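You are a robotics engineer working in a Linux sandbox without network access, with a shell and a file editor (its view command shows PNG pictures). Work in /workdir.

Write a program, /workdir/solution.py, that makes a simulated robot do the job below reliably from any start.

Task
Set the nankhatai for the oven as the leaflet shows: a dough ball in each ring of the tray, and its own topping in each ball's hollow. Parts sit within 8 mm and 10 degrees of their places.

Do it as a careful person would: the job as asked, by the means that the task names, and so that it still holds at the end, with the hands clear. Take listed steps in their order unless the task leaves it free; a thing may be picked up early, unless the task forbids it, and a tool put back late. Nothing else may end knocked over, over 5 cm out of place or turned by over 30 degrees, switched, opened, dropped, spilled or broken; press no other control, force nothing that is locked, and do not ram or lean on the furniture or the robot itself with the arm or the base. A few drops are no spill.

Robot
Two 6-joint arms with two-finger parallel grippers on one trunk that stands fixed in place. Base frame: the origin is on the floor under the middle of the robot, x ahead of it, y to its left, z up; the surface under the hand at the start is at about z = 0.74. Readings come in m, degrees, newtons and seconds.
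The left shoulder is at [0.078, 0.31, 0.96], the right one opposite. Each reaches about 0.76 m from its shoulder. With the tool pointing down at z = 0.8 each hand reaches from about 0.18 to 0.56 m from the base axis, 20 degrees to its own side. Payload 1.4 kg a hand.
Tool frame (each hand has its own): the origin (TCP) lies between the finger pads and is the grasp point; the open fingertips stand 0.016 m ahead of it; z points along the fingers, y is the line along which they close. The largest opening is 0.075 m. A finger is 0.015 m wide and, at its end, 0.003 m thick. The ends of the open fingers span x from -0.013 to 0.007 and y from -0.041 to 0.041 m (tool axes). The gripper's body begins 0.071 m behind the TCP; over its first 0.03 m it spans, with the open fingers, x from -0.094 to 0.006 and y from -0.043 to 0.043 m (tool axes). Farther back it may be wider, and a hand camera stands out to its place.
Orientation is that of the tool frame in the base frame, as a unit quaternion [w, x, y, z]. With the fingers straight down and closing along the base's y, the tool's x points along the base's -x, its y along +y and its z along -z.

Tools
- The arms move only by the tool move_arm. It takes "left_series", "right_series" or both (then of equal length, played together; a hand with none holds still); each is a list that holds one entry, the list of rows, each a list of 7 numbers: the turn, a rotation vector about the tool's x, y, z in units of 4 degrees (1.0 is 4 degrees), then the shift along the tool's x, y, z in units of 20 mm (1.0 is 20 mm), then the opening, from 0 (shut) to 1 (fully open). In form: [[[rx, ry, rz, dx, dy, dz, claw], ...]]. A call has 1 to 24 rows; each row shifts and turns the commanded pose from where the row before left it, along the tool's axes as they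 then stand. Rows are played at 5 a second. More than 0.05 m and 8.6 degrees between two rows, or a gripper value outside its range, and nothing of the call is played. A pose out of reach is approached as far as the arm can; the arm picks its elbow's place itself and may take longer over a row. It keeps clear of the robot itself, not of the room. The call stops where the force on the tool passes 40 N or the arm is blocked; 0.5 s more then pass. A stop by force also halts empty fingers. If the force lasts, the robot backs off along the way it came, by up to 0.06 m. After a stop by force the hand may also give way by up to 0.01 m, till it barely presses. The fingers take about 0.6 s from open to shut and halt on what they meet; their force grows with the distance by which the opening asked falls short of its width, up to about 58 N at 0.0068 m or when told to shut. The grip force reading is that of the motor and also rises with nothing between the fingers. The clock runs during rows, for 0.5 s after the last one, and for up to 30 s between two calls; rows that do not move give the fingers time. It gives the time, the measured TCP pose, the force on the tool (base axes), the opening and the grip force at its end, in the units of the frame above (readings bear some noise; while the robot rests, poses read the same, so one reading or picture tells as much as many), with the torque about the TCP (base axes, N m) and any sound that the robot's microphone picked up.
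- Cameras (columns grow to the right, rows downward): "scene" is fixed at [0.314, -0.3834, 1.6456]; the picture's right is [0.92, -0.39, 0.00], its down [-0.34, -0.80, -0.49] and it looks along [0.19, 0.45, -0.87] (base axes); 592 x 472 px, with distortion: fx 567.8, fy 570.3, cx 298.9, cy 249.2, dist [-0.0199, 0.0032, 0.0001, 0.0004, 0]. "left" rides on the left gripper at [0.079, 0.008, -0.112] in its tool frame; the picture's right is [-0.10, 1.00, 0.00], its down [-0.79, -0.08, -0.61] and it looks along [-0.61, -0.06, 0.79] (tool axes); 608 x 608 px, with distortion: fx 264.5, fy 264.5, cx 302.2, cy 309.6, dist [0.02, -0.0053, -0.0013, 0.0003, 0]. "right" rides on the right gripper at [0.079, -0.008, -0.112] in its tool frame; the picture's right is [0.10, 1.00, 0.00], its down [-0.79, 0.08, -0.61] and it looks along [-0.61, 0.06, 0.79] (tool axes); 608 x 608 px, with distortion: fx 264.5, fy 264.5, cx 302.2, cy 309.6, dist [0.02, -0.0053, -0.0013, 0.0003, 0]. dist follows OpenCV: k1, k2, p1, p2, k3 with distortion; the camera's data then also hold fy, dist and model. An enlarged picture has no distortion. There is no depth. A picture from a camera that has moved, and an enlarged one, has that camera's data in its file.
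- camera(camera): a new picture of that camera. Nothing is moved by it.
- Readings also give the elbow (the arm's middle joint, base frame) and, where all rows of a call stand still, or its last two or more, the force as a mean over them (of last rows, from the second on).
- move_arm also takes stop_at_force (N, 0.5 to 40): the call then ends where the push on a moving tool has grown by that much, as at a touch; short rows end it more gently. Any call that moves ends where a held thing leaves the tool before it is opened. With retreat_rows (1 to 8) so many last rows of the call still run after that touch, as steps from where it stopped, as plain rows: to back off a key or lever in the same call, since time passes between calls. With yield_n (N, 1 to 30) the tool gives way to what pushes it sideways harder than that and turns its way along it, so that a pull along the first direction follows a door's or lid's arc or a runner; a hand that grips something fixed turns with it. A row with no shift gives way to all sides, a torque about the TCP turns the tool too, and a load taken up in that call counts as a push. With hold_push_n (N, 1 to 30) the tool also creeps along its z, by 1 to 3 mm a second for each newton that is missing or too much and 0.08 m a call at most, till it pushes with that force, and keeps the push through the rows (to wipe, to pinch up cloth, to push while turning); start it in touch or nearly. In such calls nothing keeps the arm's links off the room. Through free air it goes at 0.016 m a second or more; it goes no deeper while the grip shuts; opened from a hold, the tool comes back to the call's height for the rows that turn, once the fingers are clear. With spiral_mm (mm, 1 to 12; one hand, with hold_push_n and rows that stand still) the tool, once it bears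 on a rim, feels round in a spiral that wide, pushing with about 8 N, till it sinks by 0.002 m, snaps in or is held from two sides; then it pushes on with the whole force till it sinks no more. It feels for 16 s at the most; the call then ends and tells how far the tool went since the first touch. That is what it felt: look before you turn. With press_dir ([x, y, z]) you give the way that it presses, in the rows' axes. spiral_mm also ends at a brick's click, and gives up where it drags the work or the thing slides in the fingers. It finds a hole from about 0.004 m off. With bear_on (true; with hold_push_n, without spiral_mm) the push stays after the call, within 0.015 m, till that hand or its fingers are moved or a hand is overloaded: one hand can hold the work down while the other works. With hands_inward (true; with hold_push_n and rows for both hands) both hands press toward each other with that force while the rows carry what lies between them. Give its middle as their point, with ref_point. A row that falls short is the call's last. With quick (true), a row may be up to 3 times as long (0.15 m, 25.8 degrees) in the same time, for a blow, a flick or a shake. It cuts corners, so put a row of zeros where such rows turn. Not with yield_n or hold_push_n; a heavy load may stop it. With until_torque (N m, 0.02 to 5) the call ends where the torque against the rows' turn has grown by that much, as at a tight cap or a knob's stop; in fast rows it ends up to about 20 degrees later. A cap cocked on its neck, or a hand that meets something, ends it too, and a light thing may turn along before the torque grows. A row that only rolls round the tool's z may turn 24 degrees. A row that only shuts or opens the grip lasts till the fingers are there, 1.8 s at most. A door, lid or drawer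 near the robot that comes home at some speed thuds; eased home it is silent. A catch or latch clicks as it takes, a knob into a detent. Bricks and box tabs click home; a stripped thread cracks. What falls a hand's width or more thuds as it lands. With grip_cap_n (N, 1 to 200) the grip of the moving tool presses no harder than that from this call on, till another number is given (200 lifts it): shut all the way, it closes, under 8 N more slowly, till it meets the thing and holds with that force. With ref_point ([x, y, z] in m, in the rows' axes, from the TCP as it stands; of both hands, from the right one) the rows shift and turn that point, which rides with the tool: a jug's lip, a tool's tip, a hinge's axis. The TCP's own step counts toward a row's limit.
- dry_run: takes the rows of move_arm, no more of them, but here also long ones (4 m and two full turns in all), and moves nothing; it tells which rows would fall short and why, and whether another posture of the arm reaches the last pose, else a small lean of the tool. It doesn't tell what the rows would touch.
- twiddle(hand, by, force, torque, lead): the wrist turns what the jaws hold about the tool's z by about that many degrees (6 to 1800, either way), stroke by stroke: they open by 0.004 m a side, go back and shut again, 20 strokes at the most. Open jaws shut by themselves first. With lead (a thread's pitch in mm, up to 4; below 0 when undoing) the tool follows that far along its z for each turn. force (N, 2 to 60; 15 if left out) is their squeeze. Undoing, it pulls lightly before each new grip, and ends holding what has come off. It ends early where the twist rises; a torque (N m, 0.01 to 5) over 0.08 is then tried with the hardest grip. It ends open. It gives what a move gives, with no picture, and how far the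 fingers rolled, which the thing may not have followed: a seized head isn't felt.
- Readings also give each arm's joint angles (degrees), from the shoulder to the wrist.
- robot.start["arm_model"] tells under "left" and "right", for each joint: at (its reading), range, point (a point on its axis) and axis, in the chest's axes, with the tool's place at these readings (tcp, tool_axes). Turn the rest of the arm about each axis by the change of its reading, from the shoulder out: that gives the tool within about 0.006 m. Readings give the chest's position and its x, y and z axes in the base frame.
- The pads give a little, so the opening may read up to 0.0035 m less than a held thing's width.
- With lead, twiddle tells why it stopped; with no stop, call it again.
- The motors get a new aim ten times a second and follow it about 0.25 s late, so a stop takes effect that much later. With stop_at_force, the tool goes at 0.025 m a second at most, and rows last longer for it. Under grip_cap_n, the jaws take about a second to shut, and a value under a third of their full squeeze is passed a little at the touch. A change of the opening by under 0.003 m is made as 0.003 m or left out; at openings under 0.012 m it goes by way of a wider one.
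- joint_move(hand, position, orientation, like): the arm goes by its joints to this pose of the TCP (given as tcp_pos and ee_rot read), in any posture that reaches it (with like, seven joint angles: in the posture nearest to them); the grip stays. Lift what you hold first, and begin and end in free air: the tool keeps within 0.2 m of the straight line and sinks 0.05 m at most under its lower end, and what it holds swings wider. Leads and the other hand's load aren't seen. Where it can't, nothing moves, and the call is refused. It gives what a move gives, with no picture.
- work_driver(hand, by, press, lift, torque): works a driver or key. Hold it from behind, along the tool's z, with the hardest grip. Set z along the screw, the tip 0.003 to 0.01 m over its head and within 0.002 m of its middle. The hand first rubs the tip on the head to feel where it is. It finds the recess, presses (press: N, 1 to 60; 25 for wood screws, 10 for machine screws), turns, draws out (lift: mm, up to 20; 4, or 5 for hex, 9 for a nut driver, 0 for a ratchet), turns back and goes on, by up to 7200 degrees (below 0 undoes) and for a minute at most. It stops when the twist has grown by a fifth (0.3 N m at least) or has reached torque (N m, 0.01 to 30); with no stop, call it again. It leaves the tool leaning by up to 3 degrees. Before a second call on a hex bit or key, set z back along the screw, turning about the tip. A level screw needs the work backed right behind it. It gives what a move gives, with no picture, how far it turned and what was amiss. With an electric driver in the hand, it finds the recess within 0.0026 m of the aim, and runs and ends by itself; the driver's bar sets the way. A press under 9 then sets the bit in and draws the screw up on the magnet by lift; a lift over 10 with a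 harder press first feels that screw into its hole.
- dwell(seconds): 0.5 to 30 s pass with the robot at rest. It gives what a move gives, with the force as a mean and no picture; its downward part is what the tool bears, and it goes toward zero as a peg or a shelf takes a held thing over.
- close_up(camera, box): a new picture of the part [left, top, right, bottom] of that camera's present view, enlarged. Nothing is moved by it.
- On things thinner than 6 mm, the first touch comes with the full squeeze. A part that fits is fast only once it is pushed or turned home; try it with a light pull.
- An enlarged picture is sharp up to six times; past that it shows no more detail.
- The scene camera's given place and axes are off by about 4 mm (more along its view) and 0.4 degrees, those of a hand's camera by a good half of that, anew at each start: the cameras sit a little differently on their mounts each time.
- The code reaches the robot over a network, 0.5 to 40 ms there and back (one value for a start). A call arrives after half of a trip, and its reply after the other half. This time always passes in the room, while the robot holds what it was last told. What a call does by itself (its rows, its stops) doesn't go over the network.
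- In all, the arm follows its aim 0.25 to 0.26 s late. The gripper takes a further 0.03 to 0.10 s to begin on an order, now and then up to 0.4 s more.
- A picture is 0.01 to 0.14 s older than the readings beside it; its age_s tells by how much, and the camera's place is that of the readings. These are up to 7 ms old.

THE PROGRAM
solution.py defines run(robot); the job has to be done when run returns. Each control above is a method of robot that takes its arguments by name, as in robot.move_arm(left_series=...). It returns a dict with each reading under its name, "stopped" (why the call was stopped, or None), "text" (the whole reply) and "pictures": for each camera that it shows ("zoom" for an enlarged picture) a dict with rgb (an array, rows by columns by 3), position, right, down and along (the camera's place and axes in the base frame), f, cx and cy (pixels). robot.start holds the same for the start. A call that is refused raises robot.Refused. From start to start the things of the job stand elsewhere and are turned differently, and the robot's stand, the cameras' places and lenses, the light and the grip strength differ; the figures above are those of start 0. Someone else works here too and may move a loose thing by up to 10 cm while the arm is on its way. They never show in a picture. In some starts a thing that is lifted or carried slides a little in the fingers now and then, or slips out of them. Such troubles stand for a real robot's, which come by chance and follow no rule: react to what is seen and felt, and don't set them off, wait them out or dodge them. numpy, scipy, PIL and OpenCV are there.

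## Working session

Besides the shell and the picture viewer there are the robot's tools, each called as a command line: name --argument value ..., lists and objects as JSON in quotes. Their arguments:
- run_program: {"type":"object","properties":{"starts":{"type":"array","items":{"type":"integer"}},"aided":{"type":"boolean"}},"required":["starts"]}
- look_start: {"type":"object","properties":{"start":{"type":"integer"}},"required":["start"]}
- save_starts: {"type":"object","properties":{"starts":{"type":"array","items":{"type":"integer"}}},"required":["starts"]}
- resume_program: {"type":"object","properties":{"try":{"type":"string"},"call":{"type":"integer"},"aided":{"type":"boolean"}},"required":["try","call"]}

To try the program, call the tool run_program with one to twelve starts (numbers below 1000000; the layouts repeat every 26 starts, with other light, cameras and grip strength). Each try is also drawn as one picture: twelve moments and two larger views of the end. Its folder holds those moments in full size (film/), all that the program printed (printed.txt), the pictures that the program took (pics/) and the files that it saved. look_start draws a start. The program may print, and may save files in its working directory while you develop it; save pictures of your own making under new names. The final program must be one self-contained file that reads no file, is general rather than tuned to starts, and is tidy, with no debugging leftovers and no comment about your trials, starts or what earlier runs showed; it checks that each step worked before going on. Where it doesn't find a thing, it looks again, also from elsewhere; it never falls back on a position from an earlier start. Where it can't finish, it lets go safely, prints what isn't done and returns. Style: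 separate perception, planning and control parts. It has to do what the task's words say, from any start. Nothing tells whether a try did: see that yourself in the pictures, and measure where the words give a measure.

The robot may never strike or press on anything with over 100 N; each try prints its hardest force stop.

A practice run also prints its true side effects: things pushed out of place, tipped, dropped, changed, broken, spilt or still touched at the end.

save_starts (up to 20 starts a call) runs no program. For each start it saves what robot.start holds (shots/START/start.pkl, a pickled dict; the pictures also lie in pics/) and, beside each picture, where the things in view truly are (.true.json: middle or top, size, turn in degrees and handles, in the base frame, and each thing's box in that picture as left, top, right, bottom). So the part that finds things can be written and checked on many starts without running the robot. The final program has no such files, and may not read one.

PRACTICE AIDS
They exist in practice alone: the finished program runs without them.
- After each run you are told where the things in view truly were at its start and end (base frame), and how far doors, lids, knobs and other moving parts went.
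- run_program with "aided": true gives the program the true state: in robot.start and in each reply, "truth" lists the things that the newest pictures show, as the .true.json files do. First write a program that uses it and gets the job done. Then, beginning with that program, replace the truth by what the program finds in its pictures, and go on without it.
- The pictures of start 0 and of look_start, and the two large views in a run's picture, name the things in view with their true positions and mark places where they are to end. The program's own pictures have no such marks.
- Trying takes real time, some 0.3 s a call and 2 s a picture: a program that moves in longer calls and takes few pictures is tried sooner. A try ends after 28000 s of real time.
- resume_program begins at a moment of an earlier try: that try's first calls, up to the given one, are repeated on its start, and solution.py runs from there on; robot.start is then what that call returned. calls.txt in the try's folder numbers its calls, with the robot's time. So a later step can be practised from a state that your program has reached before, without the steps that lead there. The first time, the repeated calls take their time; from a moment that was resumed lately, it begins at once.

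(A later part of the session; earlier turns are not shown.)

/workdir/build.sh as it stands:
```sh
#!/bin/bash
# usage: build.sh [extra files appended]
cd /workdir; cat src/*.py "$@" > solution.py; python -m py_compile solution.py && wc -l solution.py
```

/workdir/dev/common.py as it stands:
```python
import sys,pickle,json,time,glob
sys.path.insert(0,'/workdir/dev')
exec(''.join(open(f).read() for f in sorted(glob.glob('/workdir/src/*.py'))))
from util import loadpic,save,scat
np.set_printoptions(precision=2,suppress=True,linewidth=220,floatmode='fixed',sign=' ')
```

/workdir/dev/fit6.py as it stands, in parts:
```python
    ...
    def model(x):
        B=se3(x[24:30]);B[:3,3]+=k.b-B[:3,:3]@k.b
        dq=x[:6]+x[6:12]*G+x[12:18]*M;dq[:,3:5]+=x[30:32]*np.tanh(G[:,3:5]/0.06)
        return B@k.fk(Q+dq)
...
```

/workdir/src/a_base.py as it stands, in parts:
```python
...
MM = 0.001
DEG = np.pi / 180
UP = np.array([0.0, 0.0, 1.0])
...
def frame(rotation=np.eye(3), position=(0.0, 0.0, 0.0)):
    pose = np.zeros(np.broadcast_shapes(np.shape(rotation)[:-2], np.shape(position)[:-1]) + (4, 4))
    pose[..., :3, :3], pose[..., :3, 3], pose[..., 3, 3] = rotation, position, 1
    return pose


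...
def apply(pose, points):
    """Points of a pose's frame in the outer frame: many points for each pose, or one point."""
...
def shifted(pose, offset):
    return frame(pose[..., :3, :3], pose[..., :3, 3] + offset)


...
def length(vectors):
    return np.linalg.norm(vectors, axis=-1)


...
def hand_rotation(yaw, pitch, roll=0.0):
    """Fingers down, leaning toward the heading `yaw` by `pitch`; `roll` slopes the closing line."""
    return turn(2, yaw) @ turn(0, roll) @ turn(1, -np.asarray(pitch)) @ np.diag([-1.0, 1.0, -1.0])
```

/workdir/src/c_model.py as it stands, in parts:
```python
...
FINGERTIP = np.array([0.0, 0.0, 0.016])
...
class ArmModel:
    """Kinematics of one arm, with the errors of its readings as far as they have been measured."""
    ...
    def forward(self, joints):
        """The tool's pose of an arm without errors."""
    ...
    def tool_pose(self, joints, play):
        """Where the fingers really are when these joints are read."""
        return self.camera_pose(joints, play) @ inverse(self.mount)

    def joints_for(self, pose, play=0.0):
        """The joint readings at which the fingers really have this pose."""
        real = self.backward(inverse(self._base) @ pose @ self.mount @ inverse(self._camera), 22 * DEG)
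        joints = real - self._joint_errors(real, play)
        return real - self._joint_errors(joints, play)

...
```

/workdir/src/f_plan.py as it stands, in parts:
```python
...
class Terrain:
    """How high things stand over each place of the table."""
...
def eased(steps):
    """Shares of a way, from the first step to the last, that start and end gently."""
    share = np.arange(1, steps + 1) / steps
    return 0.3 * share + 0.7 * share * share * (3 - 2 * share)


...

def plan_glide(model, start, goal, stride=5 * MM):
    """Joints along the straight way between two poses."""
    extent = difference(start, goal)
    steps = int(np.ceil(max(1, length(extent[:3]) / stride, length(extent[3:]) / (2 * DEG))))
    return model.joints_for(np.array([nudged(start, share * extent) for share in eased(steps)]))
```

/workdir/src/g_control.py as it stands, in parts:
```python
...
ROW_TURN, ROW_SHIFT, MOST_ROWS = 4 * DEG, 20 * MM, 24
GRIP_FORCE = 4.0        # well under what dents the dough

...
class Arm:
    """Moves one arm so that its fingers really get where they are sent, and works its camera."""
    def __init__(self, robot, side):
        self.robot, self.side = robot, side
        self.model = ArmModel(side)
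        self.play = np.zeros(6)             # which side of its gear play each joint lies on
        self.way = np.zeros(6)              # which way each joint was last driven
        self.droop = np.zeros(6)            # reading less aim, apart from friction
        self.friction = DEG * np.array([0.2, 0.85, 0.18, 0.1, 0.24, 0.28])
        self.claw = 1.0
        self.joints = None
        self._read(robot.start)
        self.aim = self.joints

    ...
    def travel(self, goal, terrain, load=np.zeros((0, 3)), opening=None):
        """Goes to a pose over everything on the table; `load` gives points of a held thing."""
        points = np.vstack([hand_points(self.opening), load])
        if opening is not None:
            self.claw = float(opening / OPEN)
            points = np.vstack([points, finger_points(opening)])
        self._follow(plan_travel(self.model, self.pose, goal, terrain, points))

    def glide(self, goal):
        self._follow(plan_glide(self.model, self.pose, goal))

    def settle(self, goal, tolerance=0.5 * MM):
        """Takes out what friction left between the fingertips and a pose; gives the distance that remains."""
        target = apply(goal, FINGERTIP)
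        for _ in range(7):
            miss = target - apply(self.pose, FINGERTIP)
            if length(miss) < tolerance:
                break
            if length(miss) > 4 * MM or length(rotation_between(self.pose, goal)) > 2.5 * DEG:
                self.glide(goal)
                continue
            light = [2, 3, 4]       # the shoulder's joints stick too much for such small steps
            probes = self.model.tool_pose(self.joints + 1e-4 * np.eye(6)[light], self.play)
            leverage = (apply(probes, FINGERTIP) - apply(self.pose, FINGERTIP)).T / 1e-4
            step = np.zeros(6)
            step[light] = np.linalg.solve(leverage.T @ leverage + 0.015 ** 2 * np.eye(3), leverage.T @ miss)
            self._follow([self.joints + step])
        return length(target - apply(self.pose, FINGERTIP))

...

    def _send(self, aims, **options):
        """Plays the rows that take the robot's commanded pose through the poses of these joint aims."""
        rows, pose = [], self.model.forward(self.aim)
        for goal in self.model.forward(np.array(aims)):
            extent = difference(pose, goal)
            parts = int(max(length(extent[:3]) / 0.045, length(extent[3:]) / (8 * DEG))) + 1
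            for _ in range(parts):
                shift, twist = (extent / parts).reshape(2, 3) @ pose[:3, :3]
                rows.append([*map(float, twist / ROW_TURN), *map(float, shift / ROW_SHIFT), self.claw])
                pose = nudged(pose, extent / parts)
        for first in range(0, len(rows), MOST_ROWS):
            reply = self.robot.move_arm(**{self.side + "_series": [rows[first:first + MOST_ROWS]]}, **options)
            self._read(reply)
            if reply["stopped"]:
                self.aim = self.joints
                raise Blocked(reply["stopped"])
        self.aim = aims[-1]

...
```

```bash
cd /workdir; python - <<'EOF'
import re
s=open('src/g_control.py').read()
a=s.index('    def settle(');b=s.index('    def _send(')
s=s[:a]+'''    def settle(self, goal, sideways=1.2 * MM, above=0.8 * MM, below=0.8 * MM):
        """Brings the fingertips down to a pose, again and again until they are within the given bounds."""
        target = apply(goal, FINGERTIP)
        for _ in range(8):
            joints = self.model.joints_for(goal, self.play)
            if abs(joints[0] - self.joints[0]) < 0.3 * DEG:     # the wrist makes small steps sideways better
                joints[0] = self.joints[0]
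            tips = apply(self.model.tool_pose(joints + 1e-4 * np.eye(6) * [0, 1, 1, 1, 1, 0], self.play), FINGERTIP)
            joints = joints + np.linalg.pinv((tips - tips[0]).T / 1e-4, 0.01) @ (target - tips[0])
            run_up = joints - LAST_STRETCH
            path = plan_glide(self.model, self.pose, self.model.tool_pose(run_up, self.play), self.play)
            self._follow([*path[:-1], run_up, run_up, joints - LAST_STRETCH / 2, joints], still=2)
            miss = apply(self.pose, FINGERTIP) - target
            if length(miss[:2]) < sideways and -below < miss[2] < above:
                return True
        return False

    def _follow(self, path, still=2):
        """Drives the joint readings along a path, aiming ahead of each by its friction."""
        before, aim, aims = self.joints, self.aim, []
        driven = np.zeros(6, bool)
        for joints in path:
            moving = abs(joints - before) > 0.06 * DEG
            self.way = np.where(moving, np.sign(joints - before), self.way)
            aim = np.where(moving, joints - self.droop + JOINT_FRICTION * self.way, aim)
            before, driven = np.where(moving, joints, before), driven | moving
            aims.append(aim)
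        self._send(aims + [aim] * still)
        self.droop = self.droop + 0.5 * driven * (self.joints - before)

'''+s[b:]
s=s.replace("        self.friction = DEG * np.array([0.2, 0.85, 0.18, 0.1, 0.24, 0.28])\n","")
s=s.replace("GRIP_FORCE =","""JOINT_FRICTION = DEG * np.array([0.2, 0.7, 0.35, 0.25, 0.33, 0.3])      # by how much a sliding joint trails its aim
LAST_STRETCH = DEG * np.array([0, 1.5, -1.6, 0.95, 0, 0])       # a short way down on which no lifting joint sticks
GRIP_FORCE =""")
s=s.replace("plan_glide(self.model, self.pose, goal))","plan_glide(self.model, self.pose, goal, self.play))")
open('src/g_control.py','w').write(s)
s=open('src/f_plan.py').read()
s=s.replace("def plan_glide(model, start, goal, stride=5 * MM):","def plan_glide(model, start, goal, play, stride=6 * MM):").replace("for share in eased(steps)]))","for share in eased(steps)]), play)")
open('src/f_plan.py','w').write(s)
EOF
cat > dev/exp5.py <<'EOF'
import pickle
def run(robot):
    np.set_printoptions(precision=1,suppress=True,linewidth=220,floatmode='fixed',sign=' ')
    LOG=[];of=Arm._follow
    def follow(self,path,still=2):
        q0=self.joints;of(self,path,still);LOG.append(dict(q0=q0,want=path[-1],q=self.joints,aim=self.aim,way=self.way,droop=self.droop,tip=apply(self.pose,FINGERTIP)))
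    Arm._follow=follow
    a=Arm(robot,'left');m=a.model;flat=Terrain(0.76)
    for T in (frame(hand_rotation(-10*DEG,36*DEG),[0.675,0.2,0.80]),frame(hand_rotation(-30*DEG,30*DEG),[0.63,0.15,0.80]),frame(hand_rotation(-70*DEG,0),[0.42,0.1,0.80]),frame(hand_rotation(-40*DEG,35*DEG),[0.35,0.0,0.80]),frame(hand_rotation(0*DEG,-25*DEG),[0.33,0.1,0.80])):
        a.travel(shifted(T,0.03*UP),flat);n=len(LOG);a.settle(T,0,0,0);E=np.array([l['tip']-apply(T,FINGERTIP) for l in LOG[n:]])*1000
        print('q3',round(a.joints[2]/DEG),'droop',a.droop/DEG);print(E.T)
    pickle.dump(LOG,open('log.pkl','wb'))
EOF
./build.sh dev/exp5.py
```

```text
749 solution.py
```

run_program --starts '[8,1]' --aided true

```text
start 8: the program ran to its end; ended at 92 s after 45 calls; force stops 0; side effects: none; picture: runs/012_start8/film.png
truly, at the start (base frame, m): lined oven tray middle [0.54, 0.125, 0.746], turned -90.0 degrees; cardamom dough ball middle [0.536, 0.421, 0.756], turned -88.0 degrees; cardamom dough ball middle [0.629, 0.326, 0.756], turned -98.0 degrees; whole almond middle [0.538, -0.162, 0.752], turned 155.0 degrees; cardamom dough ball middle [0.413, 0.489, 0.755], turned -31.0 degrees; whole almond middle [0.616, -0.127, 0.752], turned 72.0 degrees; rose dough ball middle [0.465, 0.344, 0.756], turned -88.0 degrees; candied cherry middle [0.483, -0.194, 0.755], turned 2.0 degrees; rose dough ball middle [0.539, 0.527, 0.756], turned 68.0 degrees; candied cherry middle [0.415, -0.13, 0.747], turned 49.0 degrees; rose dough ball middle [0.61, 0.424, 0.756], turned -88.0 degrees; candied cherry middle [0.615, -0.044, 0.749], turned 2.0 degrees; cocoa dough ball middle [0.629, 0.516, 0.756], turned 159.0 degrees; pistachio kernel middle [0.548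, -0.252, 0.745], turned -1.0 degrees; cocoa dough ball middle [0.455, 0.399, 0.756], turned -172.0 degrees; pistachio kernel middle [0.421, -0.218, 0.745], turned -104.0 degrees
truly, at the end (base frame, m): lined oven tray middle [0.54, 0.125, 0.746], turned -90.0 degrees; cardamom dough ball middle [0.536, 0.421, 0.756], turned -88.0 degrees; cardamom dough ball middle [0.629, 0.326, 0.756], turned -98.0 degrees; whole almond middle [0.538, -0.162, 0.752], turned 155.0 degrees; cardamom dough ball middle [0.413, 0.489, 0.755], turned -31.0 degrees; whole almond middle [0.616, -0.127, 0.752], turned 72.0 degrees; rose dough ball middle [0.465, 0.344, 0.756], turned -88.0 degrees; candied cherry middle [0.483, -0.194, 0.755], turned 2.0 degrees; rose dough ball middle [0.539, 0.527, 0.756], turned 68.0 degrees; candied cherry middle [0.415, -0.13, 0.747], turned 49.0 degrees; rose dough ball middle [0.61, 0.424, 0.756], turned -88.0 degrees; candied cherry middle [0.615, -0.044, 0.749], turned 2.0 degrees; cocoa dough ball middle [0.629, 0.516, 0.756], turned 159.0 degrees; pistachio kernel middle [0.548, -0.252, 0.745], turned -1.0 degrees; cocoa dough ball middle [0.455, 0.399, 0.756], turned -172.0 degrees; pistachio kernel middle [0.421, -0.218, 0.745], turned -104.0 degrees
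q3 43 droop [ 0.0 -0.3  0.5 -0.2 -0.0 -0.1]
[[-0.7 -2.1  2.3 -0.5  0.8  0.4  0.2 -2.1]
 [-0.7  0.7 -1.9  0.9 -1.1  0.7 -0.8  1.1]
 [ 0.3 -3.2  4.3 -0.3  0.4 -0.1  1.9 -3.3]]
q3 47 droop [ 0.0 -0.2  0.3  0.0  0.0 -0.1]
[[ 1.0  0.4 -0.5 -0.3  1.1 -0.2 -0.8 -1.2]
 [-0.2 -1.2 -0.1  0.3 -0.4  0.2  0.1  0.3]
 [ 4.5  0.9 -1.0  1.6  0.9 -2.5 -1.6 -0.9]]
q3 80 droop [ 0.1 -0.2  0.3 -0.0 -0.2 -0.1]
[[ 0.3  1.5 -0.2  1.0  0.9 -0.8 -0.4 -0.9]
 [-2.0 -0.2 -0.9 -0.5  0.3 -0.2  1.1  0.0]
 [ 1.3  0.2  0.2  1.3  0.6 -0.4  0.3 -0.7]]
q3 122 droop [-0.0  0.2  0.1 -0.0 -0.0 -0.1]
[[-2.6  1.3 -0.7  1.1 -0.1  0.4 -1.3  0.1]
 [ 1.2 -0.9 -0.1 -0.7 -2.1  0.9  0.8 -1.1]
 [-2.2  0.3 -0.7  1.0  0.5 -0.2 -0.4 -0.8]]
q3 77 droop [-0.0  0.0  0.2 -0.2 -0.1  0.0]
[[ 0.4 -0.3  1.0 -0.2  0.4 -0.5 -0.4 -0.7]
 [-0.0 -0.2 -0.3 -0.1  0.5 -0.9  1.1 -0.2]
 [ 0.2  1.0 -0.4  0.2  0.3  0.6 -1.5 -0.9]]

start 1: the program ran to its end; ended at 92 s after 45 calls; force stops 0; side effects: none; picture: runs/012_start1/film.png
truly, at the start (base frame, m): lined oven tray middle [0.532, 0.087, 0.746], turned -90.0 degrees; cardamom dough ball middle [0.538, 0.388, 0.756], turned -93.0 degrees; whole almond middle [0.627, -0.129, 0.746], turned -72.0 degrees; cardamom dough ball middle [0.609, 0.311, 0.756], turned -93.0 degrees; whole almond middle [0.462, -0.116, 0.752], turned 84.0 degrees; cardamom dough ball middle [0.468, 0.465, 0.756], turned -93.0 degrees; whole almond middle [0.423, -0.157, 0.744], turned 96.0 degrees; rose dough ball middle [0.462, 0.283, 0.756], turned -165.0 degrees; candied cherry middle [0.437, -0.192, 0.755], turned -11.0 degrees; rose dough ball middle [0.542, 0.462, 0.756], turned -93.0 degrees; candied cherry middle [0.435, -0.239, 0.755], turned 5.0 degrees; rose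 dough ball middle [0.626, 0.394, 0.756], turned -87.0 degrees; candied cherry middle [0.511, -0.276, 0.755], turned 30.0 degrees; cocoa dough ball middle [0.615, 0.459, 0.756], turned -93.0 degrees; pistachio kernel middle [0.465, -0.295, 0.753], turned -55.0 degrees; cocoa dough ball middle [0.439, 0.404, 0.756], turned 19.0 degrees
truly, at the end (base frame, m): lined oven tray middle [0.532, 0.087, 0.746], turned -90.0 degrees; cardamom dough ball middle [0.538, 0.388, 0.756], turned -93.0 degrees; whole almond middle [0.627, -0.129, 0.746], turned -72.0 degrees; cardamom dough ball middle [0.609, 0.311, 0.756], turned -93.0 degrees; whole almond middle [0.462, -0.116, 0.752], turned 84.0 degrees; cardamom dough ball middle [0.468, 0.465, 0.756], turned -93.0 degrees; whole almond middle [0.423, -0.157, 0.744], turned 96.0 degrees; rose dough ball middle [0.462, 0.283, 0.756], turned -165.0 degrees; candied cherry middle [0.437, -0.192, 0.755], turned -11.0 degrees; rose dough ball middle [0.542, 0.462, 0.756], turned -93.0 degrees; candied cherry middle [0.435, -0.239, 0.755], turned 5.0 degrees; rose dough ball middle [0.626, 0.394, 0.756], turned -87.0 degrees; candied cherry middle [0.511, -0.276, 0.755], turned 30.0 degrees; cocoa dough ball middle [0.615, 0.459, 0.756], turned -93.0 degrees; pistachio kernel middle [0.465, -0.295, 0.753], turned -55.0 degrees; cocoa dough ball middle [0.439, 0.404, 0.756], turned 19.0 degrees
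q3 40 droop [ 0.0 -0.6  1.3 -0.8  0.1 -0.1]
[[-0.8 -4.2  0.3  1.9 -1.0 -1.0 -3.4  1.8]
 [-0.5  1.4 -0.3  0.8 -0.8  0.8 -0.6  0.7]
 [ 0.8 -3.5  5.4  1.3 -2.6 -2.8 -4.7  3.7]]
q3 47 droop [-0.0 -0.2  0.1 -0.3  0.2 -0.1]
[[ 6.0  0.9  0.6  1.7 -0.7 -0.5  0.4 -1.4]
 [-2.4  0.0 -0.4 -0.4 -0.6  0.2 -0.4  0.4]
 [ 6.9  0.1  0.4  4.3 -0.4 -1.2 -0.8  0.2]]
q3 79 droop [-0.1 -0.3  0.1 -0.1 -0.0 -0.1]
[[-2.2 -0.2  0.6  0.2  0.3  0.3 -0.7  1.1]
 [ 0.2 -0.4  0.3 -1.3  0.1  0.0 -0.9  0.1]
 [ 0.8 -0.7  0.5  2.0 -1.0  2.2  0.6  0.5]]
q3 123 droop [-0.0 -0.1  0.3 -0.3 -0.1 -0.1]
[[-1.4  0.9  0.3  0.3 -0.1 -0.4 -1.4 -0.1]
 [-1.0 -0.3 -1.9  1.5 -1.1  0.6 -0.3  1.6]
 [-0.5  0.3  1.2 -0.9  0.0 -0.5 -0.6 -0.3]]
q3 77 droop [-0.0 -0.4  0.4 -0.3 -0.0 -0.1]
[[ 0.7  0.7 -0.8 -0.3 -0.2  0.6  0.3  0.3]
 [ 0.4  0.2  0.1  0.3 -0.3  0.4 -0.1 -0.0]
 [-0.0  0.7  0.0  1.0  0.3 -0.4  0.2  2.0]]
```

```bash
cd /workdir/dev; cat > t5c.py <<'EOF'
exec(open('common.py').read())
m=ArmModel('left')
for s in (8,1):
    L=pickle.load(open(f'../runs/012_start{s}/log.pkl','rb'))
    for l in L[1:9]+L[19:27]: print(((l['q']-l['aim'])/DEG),(l['q']-l['want'])/DEG,(m.forward(l['q'])[:3,3]-m.forward(l['want'])[:3,3])*1000)
    print()
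EOF
python t5c.py
```

```text
[-0.09 -0.66  0.02  0.22  0.06  0.09] [ 0.04  0.10 -0.36  0.47 -0.14 -0.26] [-0.61 -0.59  0.34]
[-0.08 -1.47  2.25 -1.35 -0.27 -0.27] [ 0.01 -0.76  2.05 -1.33  0.27  0.11] [-1.73  0.81 -2.23]
[ 0.04 -0.59 -0.40  0.24  0.22 -0.04] [ 0.11  0.50 -1.63  0.93 -0.04  0.28] [ 1.83 -1.90  3.22]
[-0.04 -1.01  0.59 -0.23 -0.13  0.21] [-0.08 -0.17  0.18 -0.01  0.29 -0.07] [ 0.04  1.82  0.77]
[-0.05 -0.49 -0.24  0.16 -0.03  0.13] [-0.01  0.43 -0.74  0.38 -0.41 -0.09] [ 0.39 -1.10 -0.69]
[-0.06 -0.97  0.57 -0.51 -0.16 -0.36] [-0.01 -0.26  0.44 -0.48  0.32 -0.01] [ 0.78  0.92  0.96]
[-0.12 -0.83  0.01  0.10  0.01 -0.26] [-0.06  0.01 -0.35  0.37 -0.33  0.08] [-0.03 -0.40  1.32]
[-0.11 -1.22  1.47 -0.81 -0.20  0.12] [ 0.01 -0.38  1.30 -0.72  0.29 -0.12] [-1.72  1.07 -2.72]
[ 0.07 -1.06  1.00 -0.67  0.20  0.24] [ 0.17 -0.29  0.30 -0.47 -0.13  0.06] [ 0.01 -1.95  0.61]
[-0.09 -0.60  0.22 -0.07 -0.17  0.10] [-0.16  0.32 -0.63  0.37  0.22 -0.12] [ 2.07  0.89  0.30]
[ 0.07 -0.87  0.48 -0.29  0.10 -0.06] [ 0.16 -0.12 -0.06 -0.04 -0.28  0.37] [-0.57 -2.27  0.86]
[-0.12 -0.90  0.32 -0.22 -0.33  0.28] [-0.20 -0.09 -0.18  0.05  0.10 -0.07] [ 1.83  0.89  1.32]
[-0.01 -1.04  0.57 -0.47 -0.18 -0.02] [ 0.11 -0.18  0.16 -0.22  0.19 -0.31] [ 0.52 -0.43  0.64]
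[ 0.02 -0.59  0.15  0.11  0.04 -0.12] [ 0.04  0.35 -0.35  0.46 -0.24  0.17] [-1.36 -0.39 -1.07]
[-0.06 -1.19  0.84 -0.41 -0.27 -0.12] [-0.09 -0.41  0.52 -0.28  0.23 -0.52] [ 0.41  1.64  0.97]
[-0.04 -0.87  0.73 -0.28  0.06 -0.32] [ 0.03  0.11  0.15 -0.02 -0.22  0.14] [-1.46 -0.13 -1.37]

[-0.23 -0.39 -0.62  0.21 -0.07  0.12] [-0.13 -0.23  0.19  0.11 -0.27 -0.26] [-0.48  0.88  1.08]
[-0.09 -1.19  1.56 -0.76 -0.12 -0.03] [ 0.14 -0.92  2.28 -0.92  0.46  0.31] [-4.02  0.18 -2.80]
[-0.15 -1.91  1.81 -1.10  0.12  0.20] [-0.06 -1.18  1.38 -0.80 -0.20 -0.21] [ 0.17  0.21  5.29]
[-0.17 -1.19  0.91 -0.90 -0.05 -0.36] [-0.02  0.14 -0.21 -0.20  0.40 -0.07] [ 1.51  1.24  0.23]
[-0.05 -1.15  1.30 -1.00  0.23 -0.11] [ 0.12  0.11  0.29 -0.20 -0.19  0.21] [-1.09 -1.85 -2.55]
[-0.15 -1.02  1.32 -0.96 -0.11  0.22] [-0.10  0.18  0.17 -0.06  0.23 -0.15] [-0.66  1.98 -2.80]
[-0.11 -1.66  3.02 -1.86  0.03 -0.19] [ 0.04 -0.54  1.78 -0.93 -0.41  0.11] [-3.04 -1.23 -3.66]
[-0.06 -1.14  1.09 -0.72 -0.06  0.13] [ 0.05  0.25 -1.04  0.68  0.37 -0.23] [ 1.32  0.44  2.64]
[-0.22 -0.96  0.99 -0.61  0.24  0.15] [ 0.08 -0.55  0.97 -0.45 -0.28 -0.20] [-2.53  0.13  0.03]
[-0.13 -0.64  0.62 -0.57 -0.12 -0.16] [ 0.09  0.03  0.12 -0.18  0.15  0.20] [-0.23 -0.20 -0.68]
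[-0.14 -0.75  0.55 -0.47 -0.05  0.07] [-0.01 -0.09 -0.01  0.00  0.15 -0.27] [ 0.70  0.33  0.74]
[-0.16 -1.05  0.51 -0.43  0.15 -0.26] [-0.02 -0.35 -0.04  0.04 -0.39  0.13] [ 0.23 -1.37  2.38]
[-0.19 -0.48  0.27 -0.28 -0.19  0.08] [-0.03  0.40 -0.27  0.17  0.13 -0.19] [ 0.27  0.69 -1.62]
[-0.20 -1.09  0.41 -0.25 -0.15 -0.26] [-0.01 -0.41  0.01  0.11  0.09  0.16] [ 0.57 -0.09  2.90]
[-0.24 -0.94  0.45 -0.27 -0.06  0.17] [-0.04 -0.05  0.05  0.04 -0.47 -0.09] [-0.81 -0.71 -0.01]
[-0.19 -0.99  0.46 -0.47 -0.20  0.07] [ 0.04 -0.08  0.03 -0.18  0.28 -0.15] [ 1.05  0.04  0.46]
```

```bash
cd /workdir && ls -la . src dev runs | head -100 && cat build.sh && cat src/a_base.py src/b_shapes.py src/c_model.py
```

```text
.:
total 92
drwxr-xr-x 10 agent agent  4096 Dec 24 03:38 .
drwxr-xr-x 22 root  root   4096 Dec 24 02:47 ..
drwxr-xr-x  2 agent agent  4096 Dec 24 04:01 __pycache__
-rwxr-xr-x  1 agent agent   153 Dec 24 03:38 build.sh
drwxr-xr-x  2 agent agent  4096 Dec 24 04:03 dev
-rw-r--r--  1 agent agent   714 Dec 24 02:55 mont.py
drwxr-xr-x  2 agent agent  4096 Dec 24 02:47 pics
drwxr-xr-x 20 agent agent  4096 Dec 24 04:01 runs
drwxr-xr-x 28 agent agent  4096 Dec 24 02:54 shots
-rw-r--r--  1 agent agent 37865 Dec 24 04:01 solution.py
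drwxr-xr-x  2 agent agent  4096 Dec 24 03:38 src
drwxr-xr-x  3 agent agent  4096 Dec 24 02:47 start0
-rw-r--r--  1 agent agent   911 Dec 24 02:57 stats.py
drwxr-xr-x  2 agent agent  4096 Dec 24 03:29 viz

dev:
total 20340
drwxr-xr-x  2 agent agent    4096 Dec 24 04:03 .
drwxr-xr-x 10 agent agent    4096 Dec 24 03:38 ..
-rw-r--r--  1 agent agent    2521 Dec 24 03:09 ak.py
-rw-r--r--  1 agent agent 3412413 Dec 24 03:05 cal1.pkl
-rw-r--r--  1 agent agent 3412357 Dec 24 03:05 cal10.pkl
-rw-r--r--  1 agent agent 3412351 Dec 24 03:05 cal2.pkl
-rw-r--r--  1 agent agent 5208235 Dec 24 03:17 calb1.pkl
-rw-r--r--  1 agent agent 5227378 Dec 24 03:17 calb18.pkl
-rw-r--r--  1 agent agent     268 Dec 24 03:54 common.py
-rw-r--r--  1 agent agent    2206 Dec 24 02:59 exp1.py
-rw-r--r--  1 agent agent    2139 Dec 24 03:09 exp2.py
-rw-r--r--  1 agent agent    1707 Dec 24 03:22 exp3.py
-rw-r--r--  1 agent agent    4671 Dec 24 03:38 exp4.py
-rw-r--r--  1 agent agent     956 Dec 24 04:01 exp5.py
-rw-r--r--  1 agent agent    2193 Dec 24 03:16 fine.py
-rw-r--r--  1 agent agent     932 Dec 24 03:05 fit1.py
-rw-r--r--  1 agent agent    2082 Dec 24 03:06 fit2.py
-rw-r--r--  1 agent agent    2410 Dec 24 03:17 fit3.py
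-rw-r--r--  1 agent agent     671 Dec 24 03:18 fit4.py
-rw-r--r--  1 agent agent    1594 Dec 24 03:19 fit5.py
-rw-r--r--  1 agent agent    1966 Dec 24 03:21 fit6.py
-rw-r--r--  1 agent agent     604 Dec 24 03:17 fric.py
-rw-r--r--  1 agent agent    1573 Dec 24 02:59 kin.py
-rw-r--r--  1 agent agent     772 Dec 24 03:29 look3.py
-rw-r--r--  1 agent agent    3288 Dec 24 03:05 pnp.py
-rw-r--r--  1 agent agent    1045 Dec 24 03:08 reach.py
-rw-r--r--  1 agent agent     249 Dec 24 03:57 t5.py
-rw-r--r--  1 agent agent     949 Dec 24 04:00 t5b.py
-rw-r--r--  1 agent agent     282 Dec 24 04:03 t5c.py
-rw-r--r--  1 agent agent     833 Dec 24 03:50 t_moves.py
-rw-r--r--  1 agent agent    1421 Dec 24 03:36 t_rings.py
-rw-r--r--  1 agent agent     519 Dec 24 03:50 t_steps.py
-rw-r--r--  1 agent agent     734 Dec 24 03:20 tips.py
-rw-r--r--  1 agent agent    2014 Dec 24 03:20 tips2.py
-rw-r--r--  1 agent agent     840 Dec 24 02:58 traygeo.py
-rw-r--r--  1 agent agent    1627 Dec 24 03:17 util.py
-rw-r--r--  1 agent agent     462 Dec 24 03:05 v1.py
-rw-r--r--  1 agent agent     796 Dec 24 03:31 v2.py

runs:
total 80
drwxr-xr-x 20 agent agent 4096 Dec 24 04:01 .
drwxr-xr-x 10 agent agent 4096 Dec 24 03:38 ..
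drwxr-xr-x  3 agent agent 4096 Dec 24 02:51 002_start1
drwxr-xr-x  4 agent agent 4096 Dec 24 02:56 004_start2
drwxr-xr-x  4 agent agent 4096 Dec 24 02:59 005_start0
drwxr-xr-x  4 agent agent 4096 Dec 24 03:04 006_start1
drwxr-xr-x  4 agent agent 4096 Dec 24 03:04 006_start10
drwxr-xr-x  4 agent agent 4096 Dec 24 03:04 006_start2
drwxr-xr-x  4 agent agent 4096 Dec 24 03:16 007_start1
drwxr-xr-x  4 agent agent 4096 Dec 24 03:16 007_start18
drwxr-xr-x  4 agent agent 4096 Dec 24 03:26 008_start0
drwxr-xr-x  4 agent agent 4096 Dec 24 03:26 008_start2
drwxr-xr-x  4 agent agent 4096 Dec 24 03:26 008_start22
drwxr-xr-x  4 agent agent 4096 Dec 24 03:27 008_start3
drwxr-xr-x  4 agent agent 4096 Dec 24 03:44 009_start22
drwxr-xr-x  4 agent agent 4096 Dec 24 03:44 009_start8
drwxr-xr-x  4 agent agent 4096 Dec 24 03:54 010_start8
drwxr-xr-x  4 agent agent 4096 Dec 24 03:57 011_start8
drwxr-xr-x  4 agent agent 4096 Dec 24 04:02 012_start1
drwxr-xr-x  4 agent agent 4096 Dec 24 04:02 012_start8

src:
total 56
drwxr-xr-x  2 agent agent 4096 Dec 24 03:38 .
drwxr-xr-x 10 agent agent 4096 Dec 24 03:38 ..
-rw-r--r--  1 agent agent 3682 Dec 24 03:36 a_base.py
-rw-r--r--  1 agent agent  508 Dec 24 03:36 b_shapes.py
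-rw-r--r--  1 agent agent 7082 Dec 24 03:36 c_model.py
-rw-r--r--  1 agent agent 9609 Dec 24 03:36 d_percept.py
-rw-r--r--  1 agent agent 9276 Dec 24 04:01 f_plan.py
-rw-r--r--  1 agent agent 6752 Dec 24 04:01 g_control.py
#!/bin/bash
# usage: build.sh [extra files appended]
cd /workdir; cat src/*.py "$@" > solution.py; python -m py_compile solution.py && wc -l solution.py
"""Sets nankhatai for the oven: a dough ball in each ring of the tray, then a topping in each hollow.

Parts, in order: geometry and known shapes, arm model, perception, planning, control, the job.
Lengths are in metres and angles in radians; poses are 4 x 4 matrices in the base frame.
"""
from dataclasses import dataclass, field

import cv2
import numpy as np
from scipy.optimize import least_squares
from scipy.spatial.transform import Rotation

MM = 0.001
DEG = np.pi / 180
UP = np.array([0.0, 0.0, 1.0])


# ======================================================================================
# Geometry
# ======================================================================================

def turn(axis, angle):
    """Rotation matrices about one coordinate axis."""
    i, j = [(1, 2), (2, 0), (0, 1)][axis]
    matrix = np.zeros(np.shape(angle) + (3, 3))
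    matrix[..., axis, axis] = 1
    matrix[..., i, i] = matrix[..., j, j] = np.cos(angle)
    matrix[..., j, i] = np.sin(angle)
    matrix[..., i, j] = -np.sin(angle)
    return matrix


def spin(vector):
    """Rotation matrices of rotation vectors."""
    vector = np.array(vector, float)
    return Rotation.from_rotvec(vector.reshape(-1, 3)).as_matrix().reshape(vector.shape + (3,))


def rotation_between(start, end):
    """Rotation vectors (base axes) that turn the poses `start` into the poses `end`."""
    relative = end[..., :3, :3] @ np.swapaxes(start[..., :3, :3], -1, -2)
    return Rotation.from_matrix(relative.reshape(-1, 3, 3)).as_rotvec().reshape(relative.shape[:-1])


def frame(rotation=np.eye(3), position=(0.0, 0.0, 0.0)):
    pose = np.zeros(np.broadcast_shapes(np.shape(rotation)[:-2], np.shape(position)[:-1]) + (4, 4))
    pose[..., :3, :3], pose[..., :3, 3], pose[..., 3, 3] = rotation, position, 1
    return pose


def inverse(pose):
    back = np.swapaxes(pose[..., :3, :3], -1, -2)
    return frame(back, -(back @ pose[..., :3, 3:])[..., 0])


def apply(pose, points):
    """Points of a pose's frame in the outer frame: many points for each pose, or one point."""
    points = np.asarray(points, float)
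    if points.ndim == 1:
        return pose[..., :3, :3] @ points + pose[..., :3, 3]
    offset = pose[:3, 3] if pose.ndim == 2 else pose[..., None, :3, 3]
    return points @ np.swapaxes(pose[..., :3, :3], -1, -2) + offset


def shifted(pose, offset):
    return frame(pose[..., :3, :3], pose[..., :3, 3] + offset)


def nudged(pose, change):
    """The pose shifted by change[:3] and turned about its own origin by change[3:], in base axes."""
    return frame(spin(change[3:]) @ pose[:3, :3], pose[:3, 3] + change[:3])


def difference(start, end):
    """The six numbers by which `nudged` takes `start` to `end`."""
    return np.concatenate([end[..., :3, 3] - start[..., :3, 3], rotation_between(start, end)], -1)


def length(vectors):
    return np.linalg.norm(vectors, axis=-1)


def unit(vectors):
    return vectors / np.maximum(length(vectors), 1e-12)[..., None]


def heading(angle):
    return np.stack([np.cos(angle), np.sin(angle), np.zeros_like(angle)], -1)


def bearing(vector):
    return np.arctan2(vector[..., 1], vector[..., 0])


def wrap(angle, period=2 * np.pi):
    return (angle + period / 2) % period - period / 2


def combinations(*values):
    """Every combination of the given values, as one flat array for each argument."""
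    return [grid.ravel() for grid in np.meshgrid(*values, indexing="ij")]


def hand_rotation(yaw, pitch, roll=0.0):
    """Fingers down, leaning toward the heading `yaw` by `pitch`; `roll` slopes the closing line."""
    return turn(2, yaw) @ turn(0, roll) @ turn(1, -np.asarray(pitch)) @ np.diag([-1.0, 1.0, -1.0])


# ======================================================================================
# Known shapes
# ======================================================================================

TABLE_Z, LINER_Z, BOARD_Z, RIM_Z = 0.740, 0.742, 0.748, 0.753
TRAY_SIZE = np.array([0.29, 0.24])
RING_RADIUS = 0.0249
# Ring centres in the tray's frame, far row first; x runs along the rows, to the right.
RINGS = np.array([[0.08505 * column, 0.06805 * row, 0.0] for row in (1, 0, -1) for column in (-1, 0, 1)])


# ======================================================================================
# Arm model
# ======================================================================================

JOINT_LIMITS = DEG * np.array([[-148, -88, 2, -88, 2, -118], [173, 118, 175, 88, 178, 118]])
SHOULDER_OFFSET, UPPER_ARM, FOREARM, FOREARM_OFFSET, WRIST_LINK = 0.02, 0.264, 0.245, 0.06, 0.0741
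WRIST_TO_TOOL = np.array([0.044, 0.0, 0.1663])
LEAST_ELBOW = 33 * DEG      # with a straighter elbow the hand is no longer where it is read
GEAR_PLAY = 0.16 * DEG
OPEN = 0.075
FINGERTIP = np.array([0.0, 0.0, 0.016])
CAMERA_MOUNTS = {"left": frame(spin([-0.4963, -0.5472, 1.6009]), [0.0798, 0.0078, -0.1131]),
                 "right": frame(spin([-0.5336, -0.4834, 1.4151]), [0.0793, -0.0076, -0.1114])}

# What the readings may be wrong by, as (expected, spread): joint zeros, sag per N m, gear play,
# slack that gravity takes up, the camera's mount and the arm's foot.
ARM_ERRORS = {
    "zero": (np.zeros(6), DEG * np.array([1.5, 2, 2, 3, 2, 3])),
    "sag": (DEG * np.array([0, 0.04, 0.02, 0.24, 0.22, 0]), DEG * np.array([0, 0.03, 0.05, 0.15, 0.2, 0])),
    "play": (DEG * np.array([-0.15, -0.05, 0, -0.01, -0.04, -0.03]), DEG * np.full(6, 0.04)),
    "slack": (DEG * np.array([0, 0, 0, 0.11, 0.11, 0]), DEG * np.array([0, 0, 0, 0.05, 0.05, 0])),
    "mount": (np.zeros(6), np.r_[[4 * MM] * 3, [0.3 * DEG] * 3]),
    "foot": (np.zeros(6), np.r_[[15 * MM] * 3, [1.5 * DEG] * 3]),
}


class ArmModel:
    """Kinematics of one arm, with the errors of its readings as far as they have been measured."""

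    def __init__(self, side):
        self.sign = -1 if side == "left" else 1
        self.foot = np.array([0.06, -0.3 * self.sign, 0.96])
        self.nominal_mount = CAMERA_MOUNTS[side]
        self.mount = self.nominal_mount         # the camera in the frame of the real fingertips
        self.sightings = []
        self._set_errors(np.zeros(6 * len(ARM_ERRORS)))

    def forward(self, joints):
        """The tool's pose of an arm without errors."""
        swing, upper = self.sign * joints[..., 0], joints[..., 1]
        fore = upper + joints[..., 2]
        wrist = fore + joints[..., 3]
        out = (SHOULDER_OFFSET + UPPER_ARM * np.sin(upper) + FOREARM * np.sin(fore)
               - FOREARM_OFFSET * np.cos(fore) + WRIST_LINK * np.sin(wrist))
        up = (UPPER_ARM * np.cos(upper) + FOREARM * np.cos(fore) + FOREARM_OFFSET * np.sin(fore)
              + WRIST_LINK * np.cos(wrist))
        rotation = (turn(2, swing) @ turn(1, wrist) @ turn(0, self.sign * (joints[..., 4] - np.pi / 2))
                    @ turn(2, self.sign * joints[..., 5]))
        centre = self.foot + np.stack([out * np.cos(swing), out * np.sin(swing), up], -1)
        return frame(rotation, centre + rotation @ WRIST_TO_TOOL)

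    def backward(self, pose, least_elbow=0.0):
        """Joints of an arm without errors; for a pose that is too far, those that come nearest."""
        centre = apply(pose, -WRIST_TO_TOOL) - self.foot
        swing = bearing(centre)
        local = turn(2, -swing) @ pose[..., :3, :3]
        wrist = np.arctan2(local[..., 0, 2], local[..., 2, 2]) % (2 * np.pi)
        out = length(centre[..., :2]) - SHOULDER_OFFSET - WRIST_LINK * np.sin(wrist)
        up = centre[..., 2] - WRIST_LINK * np.cos(wrist)
        link, crook = np.hypot(FOREARM, FOREARM_OFFSET), np.arctan2(FOREARM_OFFSET, FOREARM)
        bend = np.arccos(np.clip((out ** 2 + up ** 2 - UPPER_ARM ** 2 - link ** 2) / (2 * UPPER_ARM * link), -1, 1))
        bend = np.maximum(bend, least_elbow - crook)
        upper = np.arctan2(out, up) - np.arctan2(link * np.sin(bend), UPPER_ARM + link * np.cos(bend))
        return np.stack([self.sign * swing, upper, bend + crook, wrist - upper - bend - crook,
                         np.pi / 2 - self.sign * np.arcsin(np.clip(local[..., 1, 2], -1, 1)),
                         self.sign * np.arctan2(local[..., 1, 0], local[..., 1, 1])], -1)

    def camera_pose(self, joints, play):
        """Where the camera really is when these joints are read."""
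        return self._base @ self.forward(joints + self._joint_errors(joints, play)) @ self._camera

    def tool_pose(self, joints, play):
        """Where the fingers really are when these joints are read."""
        return self.camera_pose(joints, play) @ inverse(self.mount)

    def joints_for(self, pose, play=0.0):
        """The joint readings at which the fingers really have this pose."""
        real = self.backward(inverse(self._base) @ pose @ self.mount @ inverse(self._camera), 22 * DEG)
        joints = real - self._joint_errors(real, play)
        return real - self._joint_errors(joints, play)

    def reach_margin(self, pose):
        """By what angle the arm stays inside its ranges at this pose; negative if it cannot get there."""
        real, read = self.backward(pose), self.joints_for(pose)
        ranges = np.minimum(np.minimum(real, read) - JOINT_LIMITS[0], JOINT_LIMITS[1] - np.maximum(real, read))
        return np.minimum(ranges.min(-1) - 3 * DEG,
                          np.minimum(real[..., 2] - LEAST_ELBOW, read[..., 2] - LEAST_ELBOW + 7 * DEG))

    def learn(self, joints, play, camera, covariance):
        """Refits the errors to one more sighting: a camera pose that was measured at these joints."""
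        covariance = covariance + np.diag(np.r_[[0.25 * MM] * 3, [0.04 * DEG] * 3] ** 2)
        self.sightings.append((joints, play, camera, np.linalg.inv(np.linalg.cholesky(covariance))))
        joints, play, cameras, weights = map(np.array, zip(*self.sightings))

        def misfit(errors):
            self._set_errors(errors)
            off = (weights @ difference(self.camera_pose(joints, play), cameras)[..., None])[..., 0]
            size = np.maximum((off ** 2).sum(1, keepdims=True) / 30, 1e-9)
            return np.r_[(off * np.sqrt(np.log1p(size) / size if len(off) > 6 else 1)).ravel(), errors]

        self._set_errors(least_squares(misfit, self._errors, max_nfev=30).x)

    def _set_errors(self, errors):
        self._errors = errors
        self._error = {name: expected + spread * values
                       for (name, (expected, spread)), values in zip(ARM_ERRORS.items(), errors.reshape(-1, 6))}
        at_foot = frame(position=self.foot)
        self._base = nudged(at_foot, self._error["foot"]) @ inverse(at_foot)
        self._camera = nudged(self.nominal_mount, self._error["mount"])

    def _joint_errors(self, joints, play):
        upper, fore, wrist = np.moveaxis(np.cumsum(joints[..., 1:4], -1), -1, 0)
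        torque = np.zeros_like(joints)
        torque[..., 4] = -0.65 * np.cos(joints[..., 4]) * np.cos(wrist)
        torque[..., 3] = (1.06 + 0.65 * np.sin(joints[..., 4])) * np.sin(wrist)
        torque[..., 2] = torque[..., 3] + 20.1 * (FOREARM * np.sin(fore) - FOREARM_OFFSET * np.cos(fore))
        torque[..., 1] = torque[..., 2] + 31.9 * UPPER_ARM * np.sin(upper)
        error = self._error
        return error["zero"] + error["sag"] * torque + error["play"] * play + error["slack"] * np.tanh(torque / 0.06)
```

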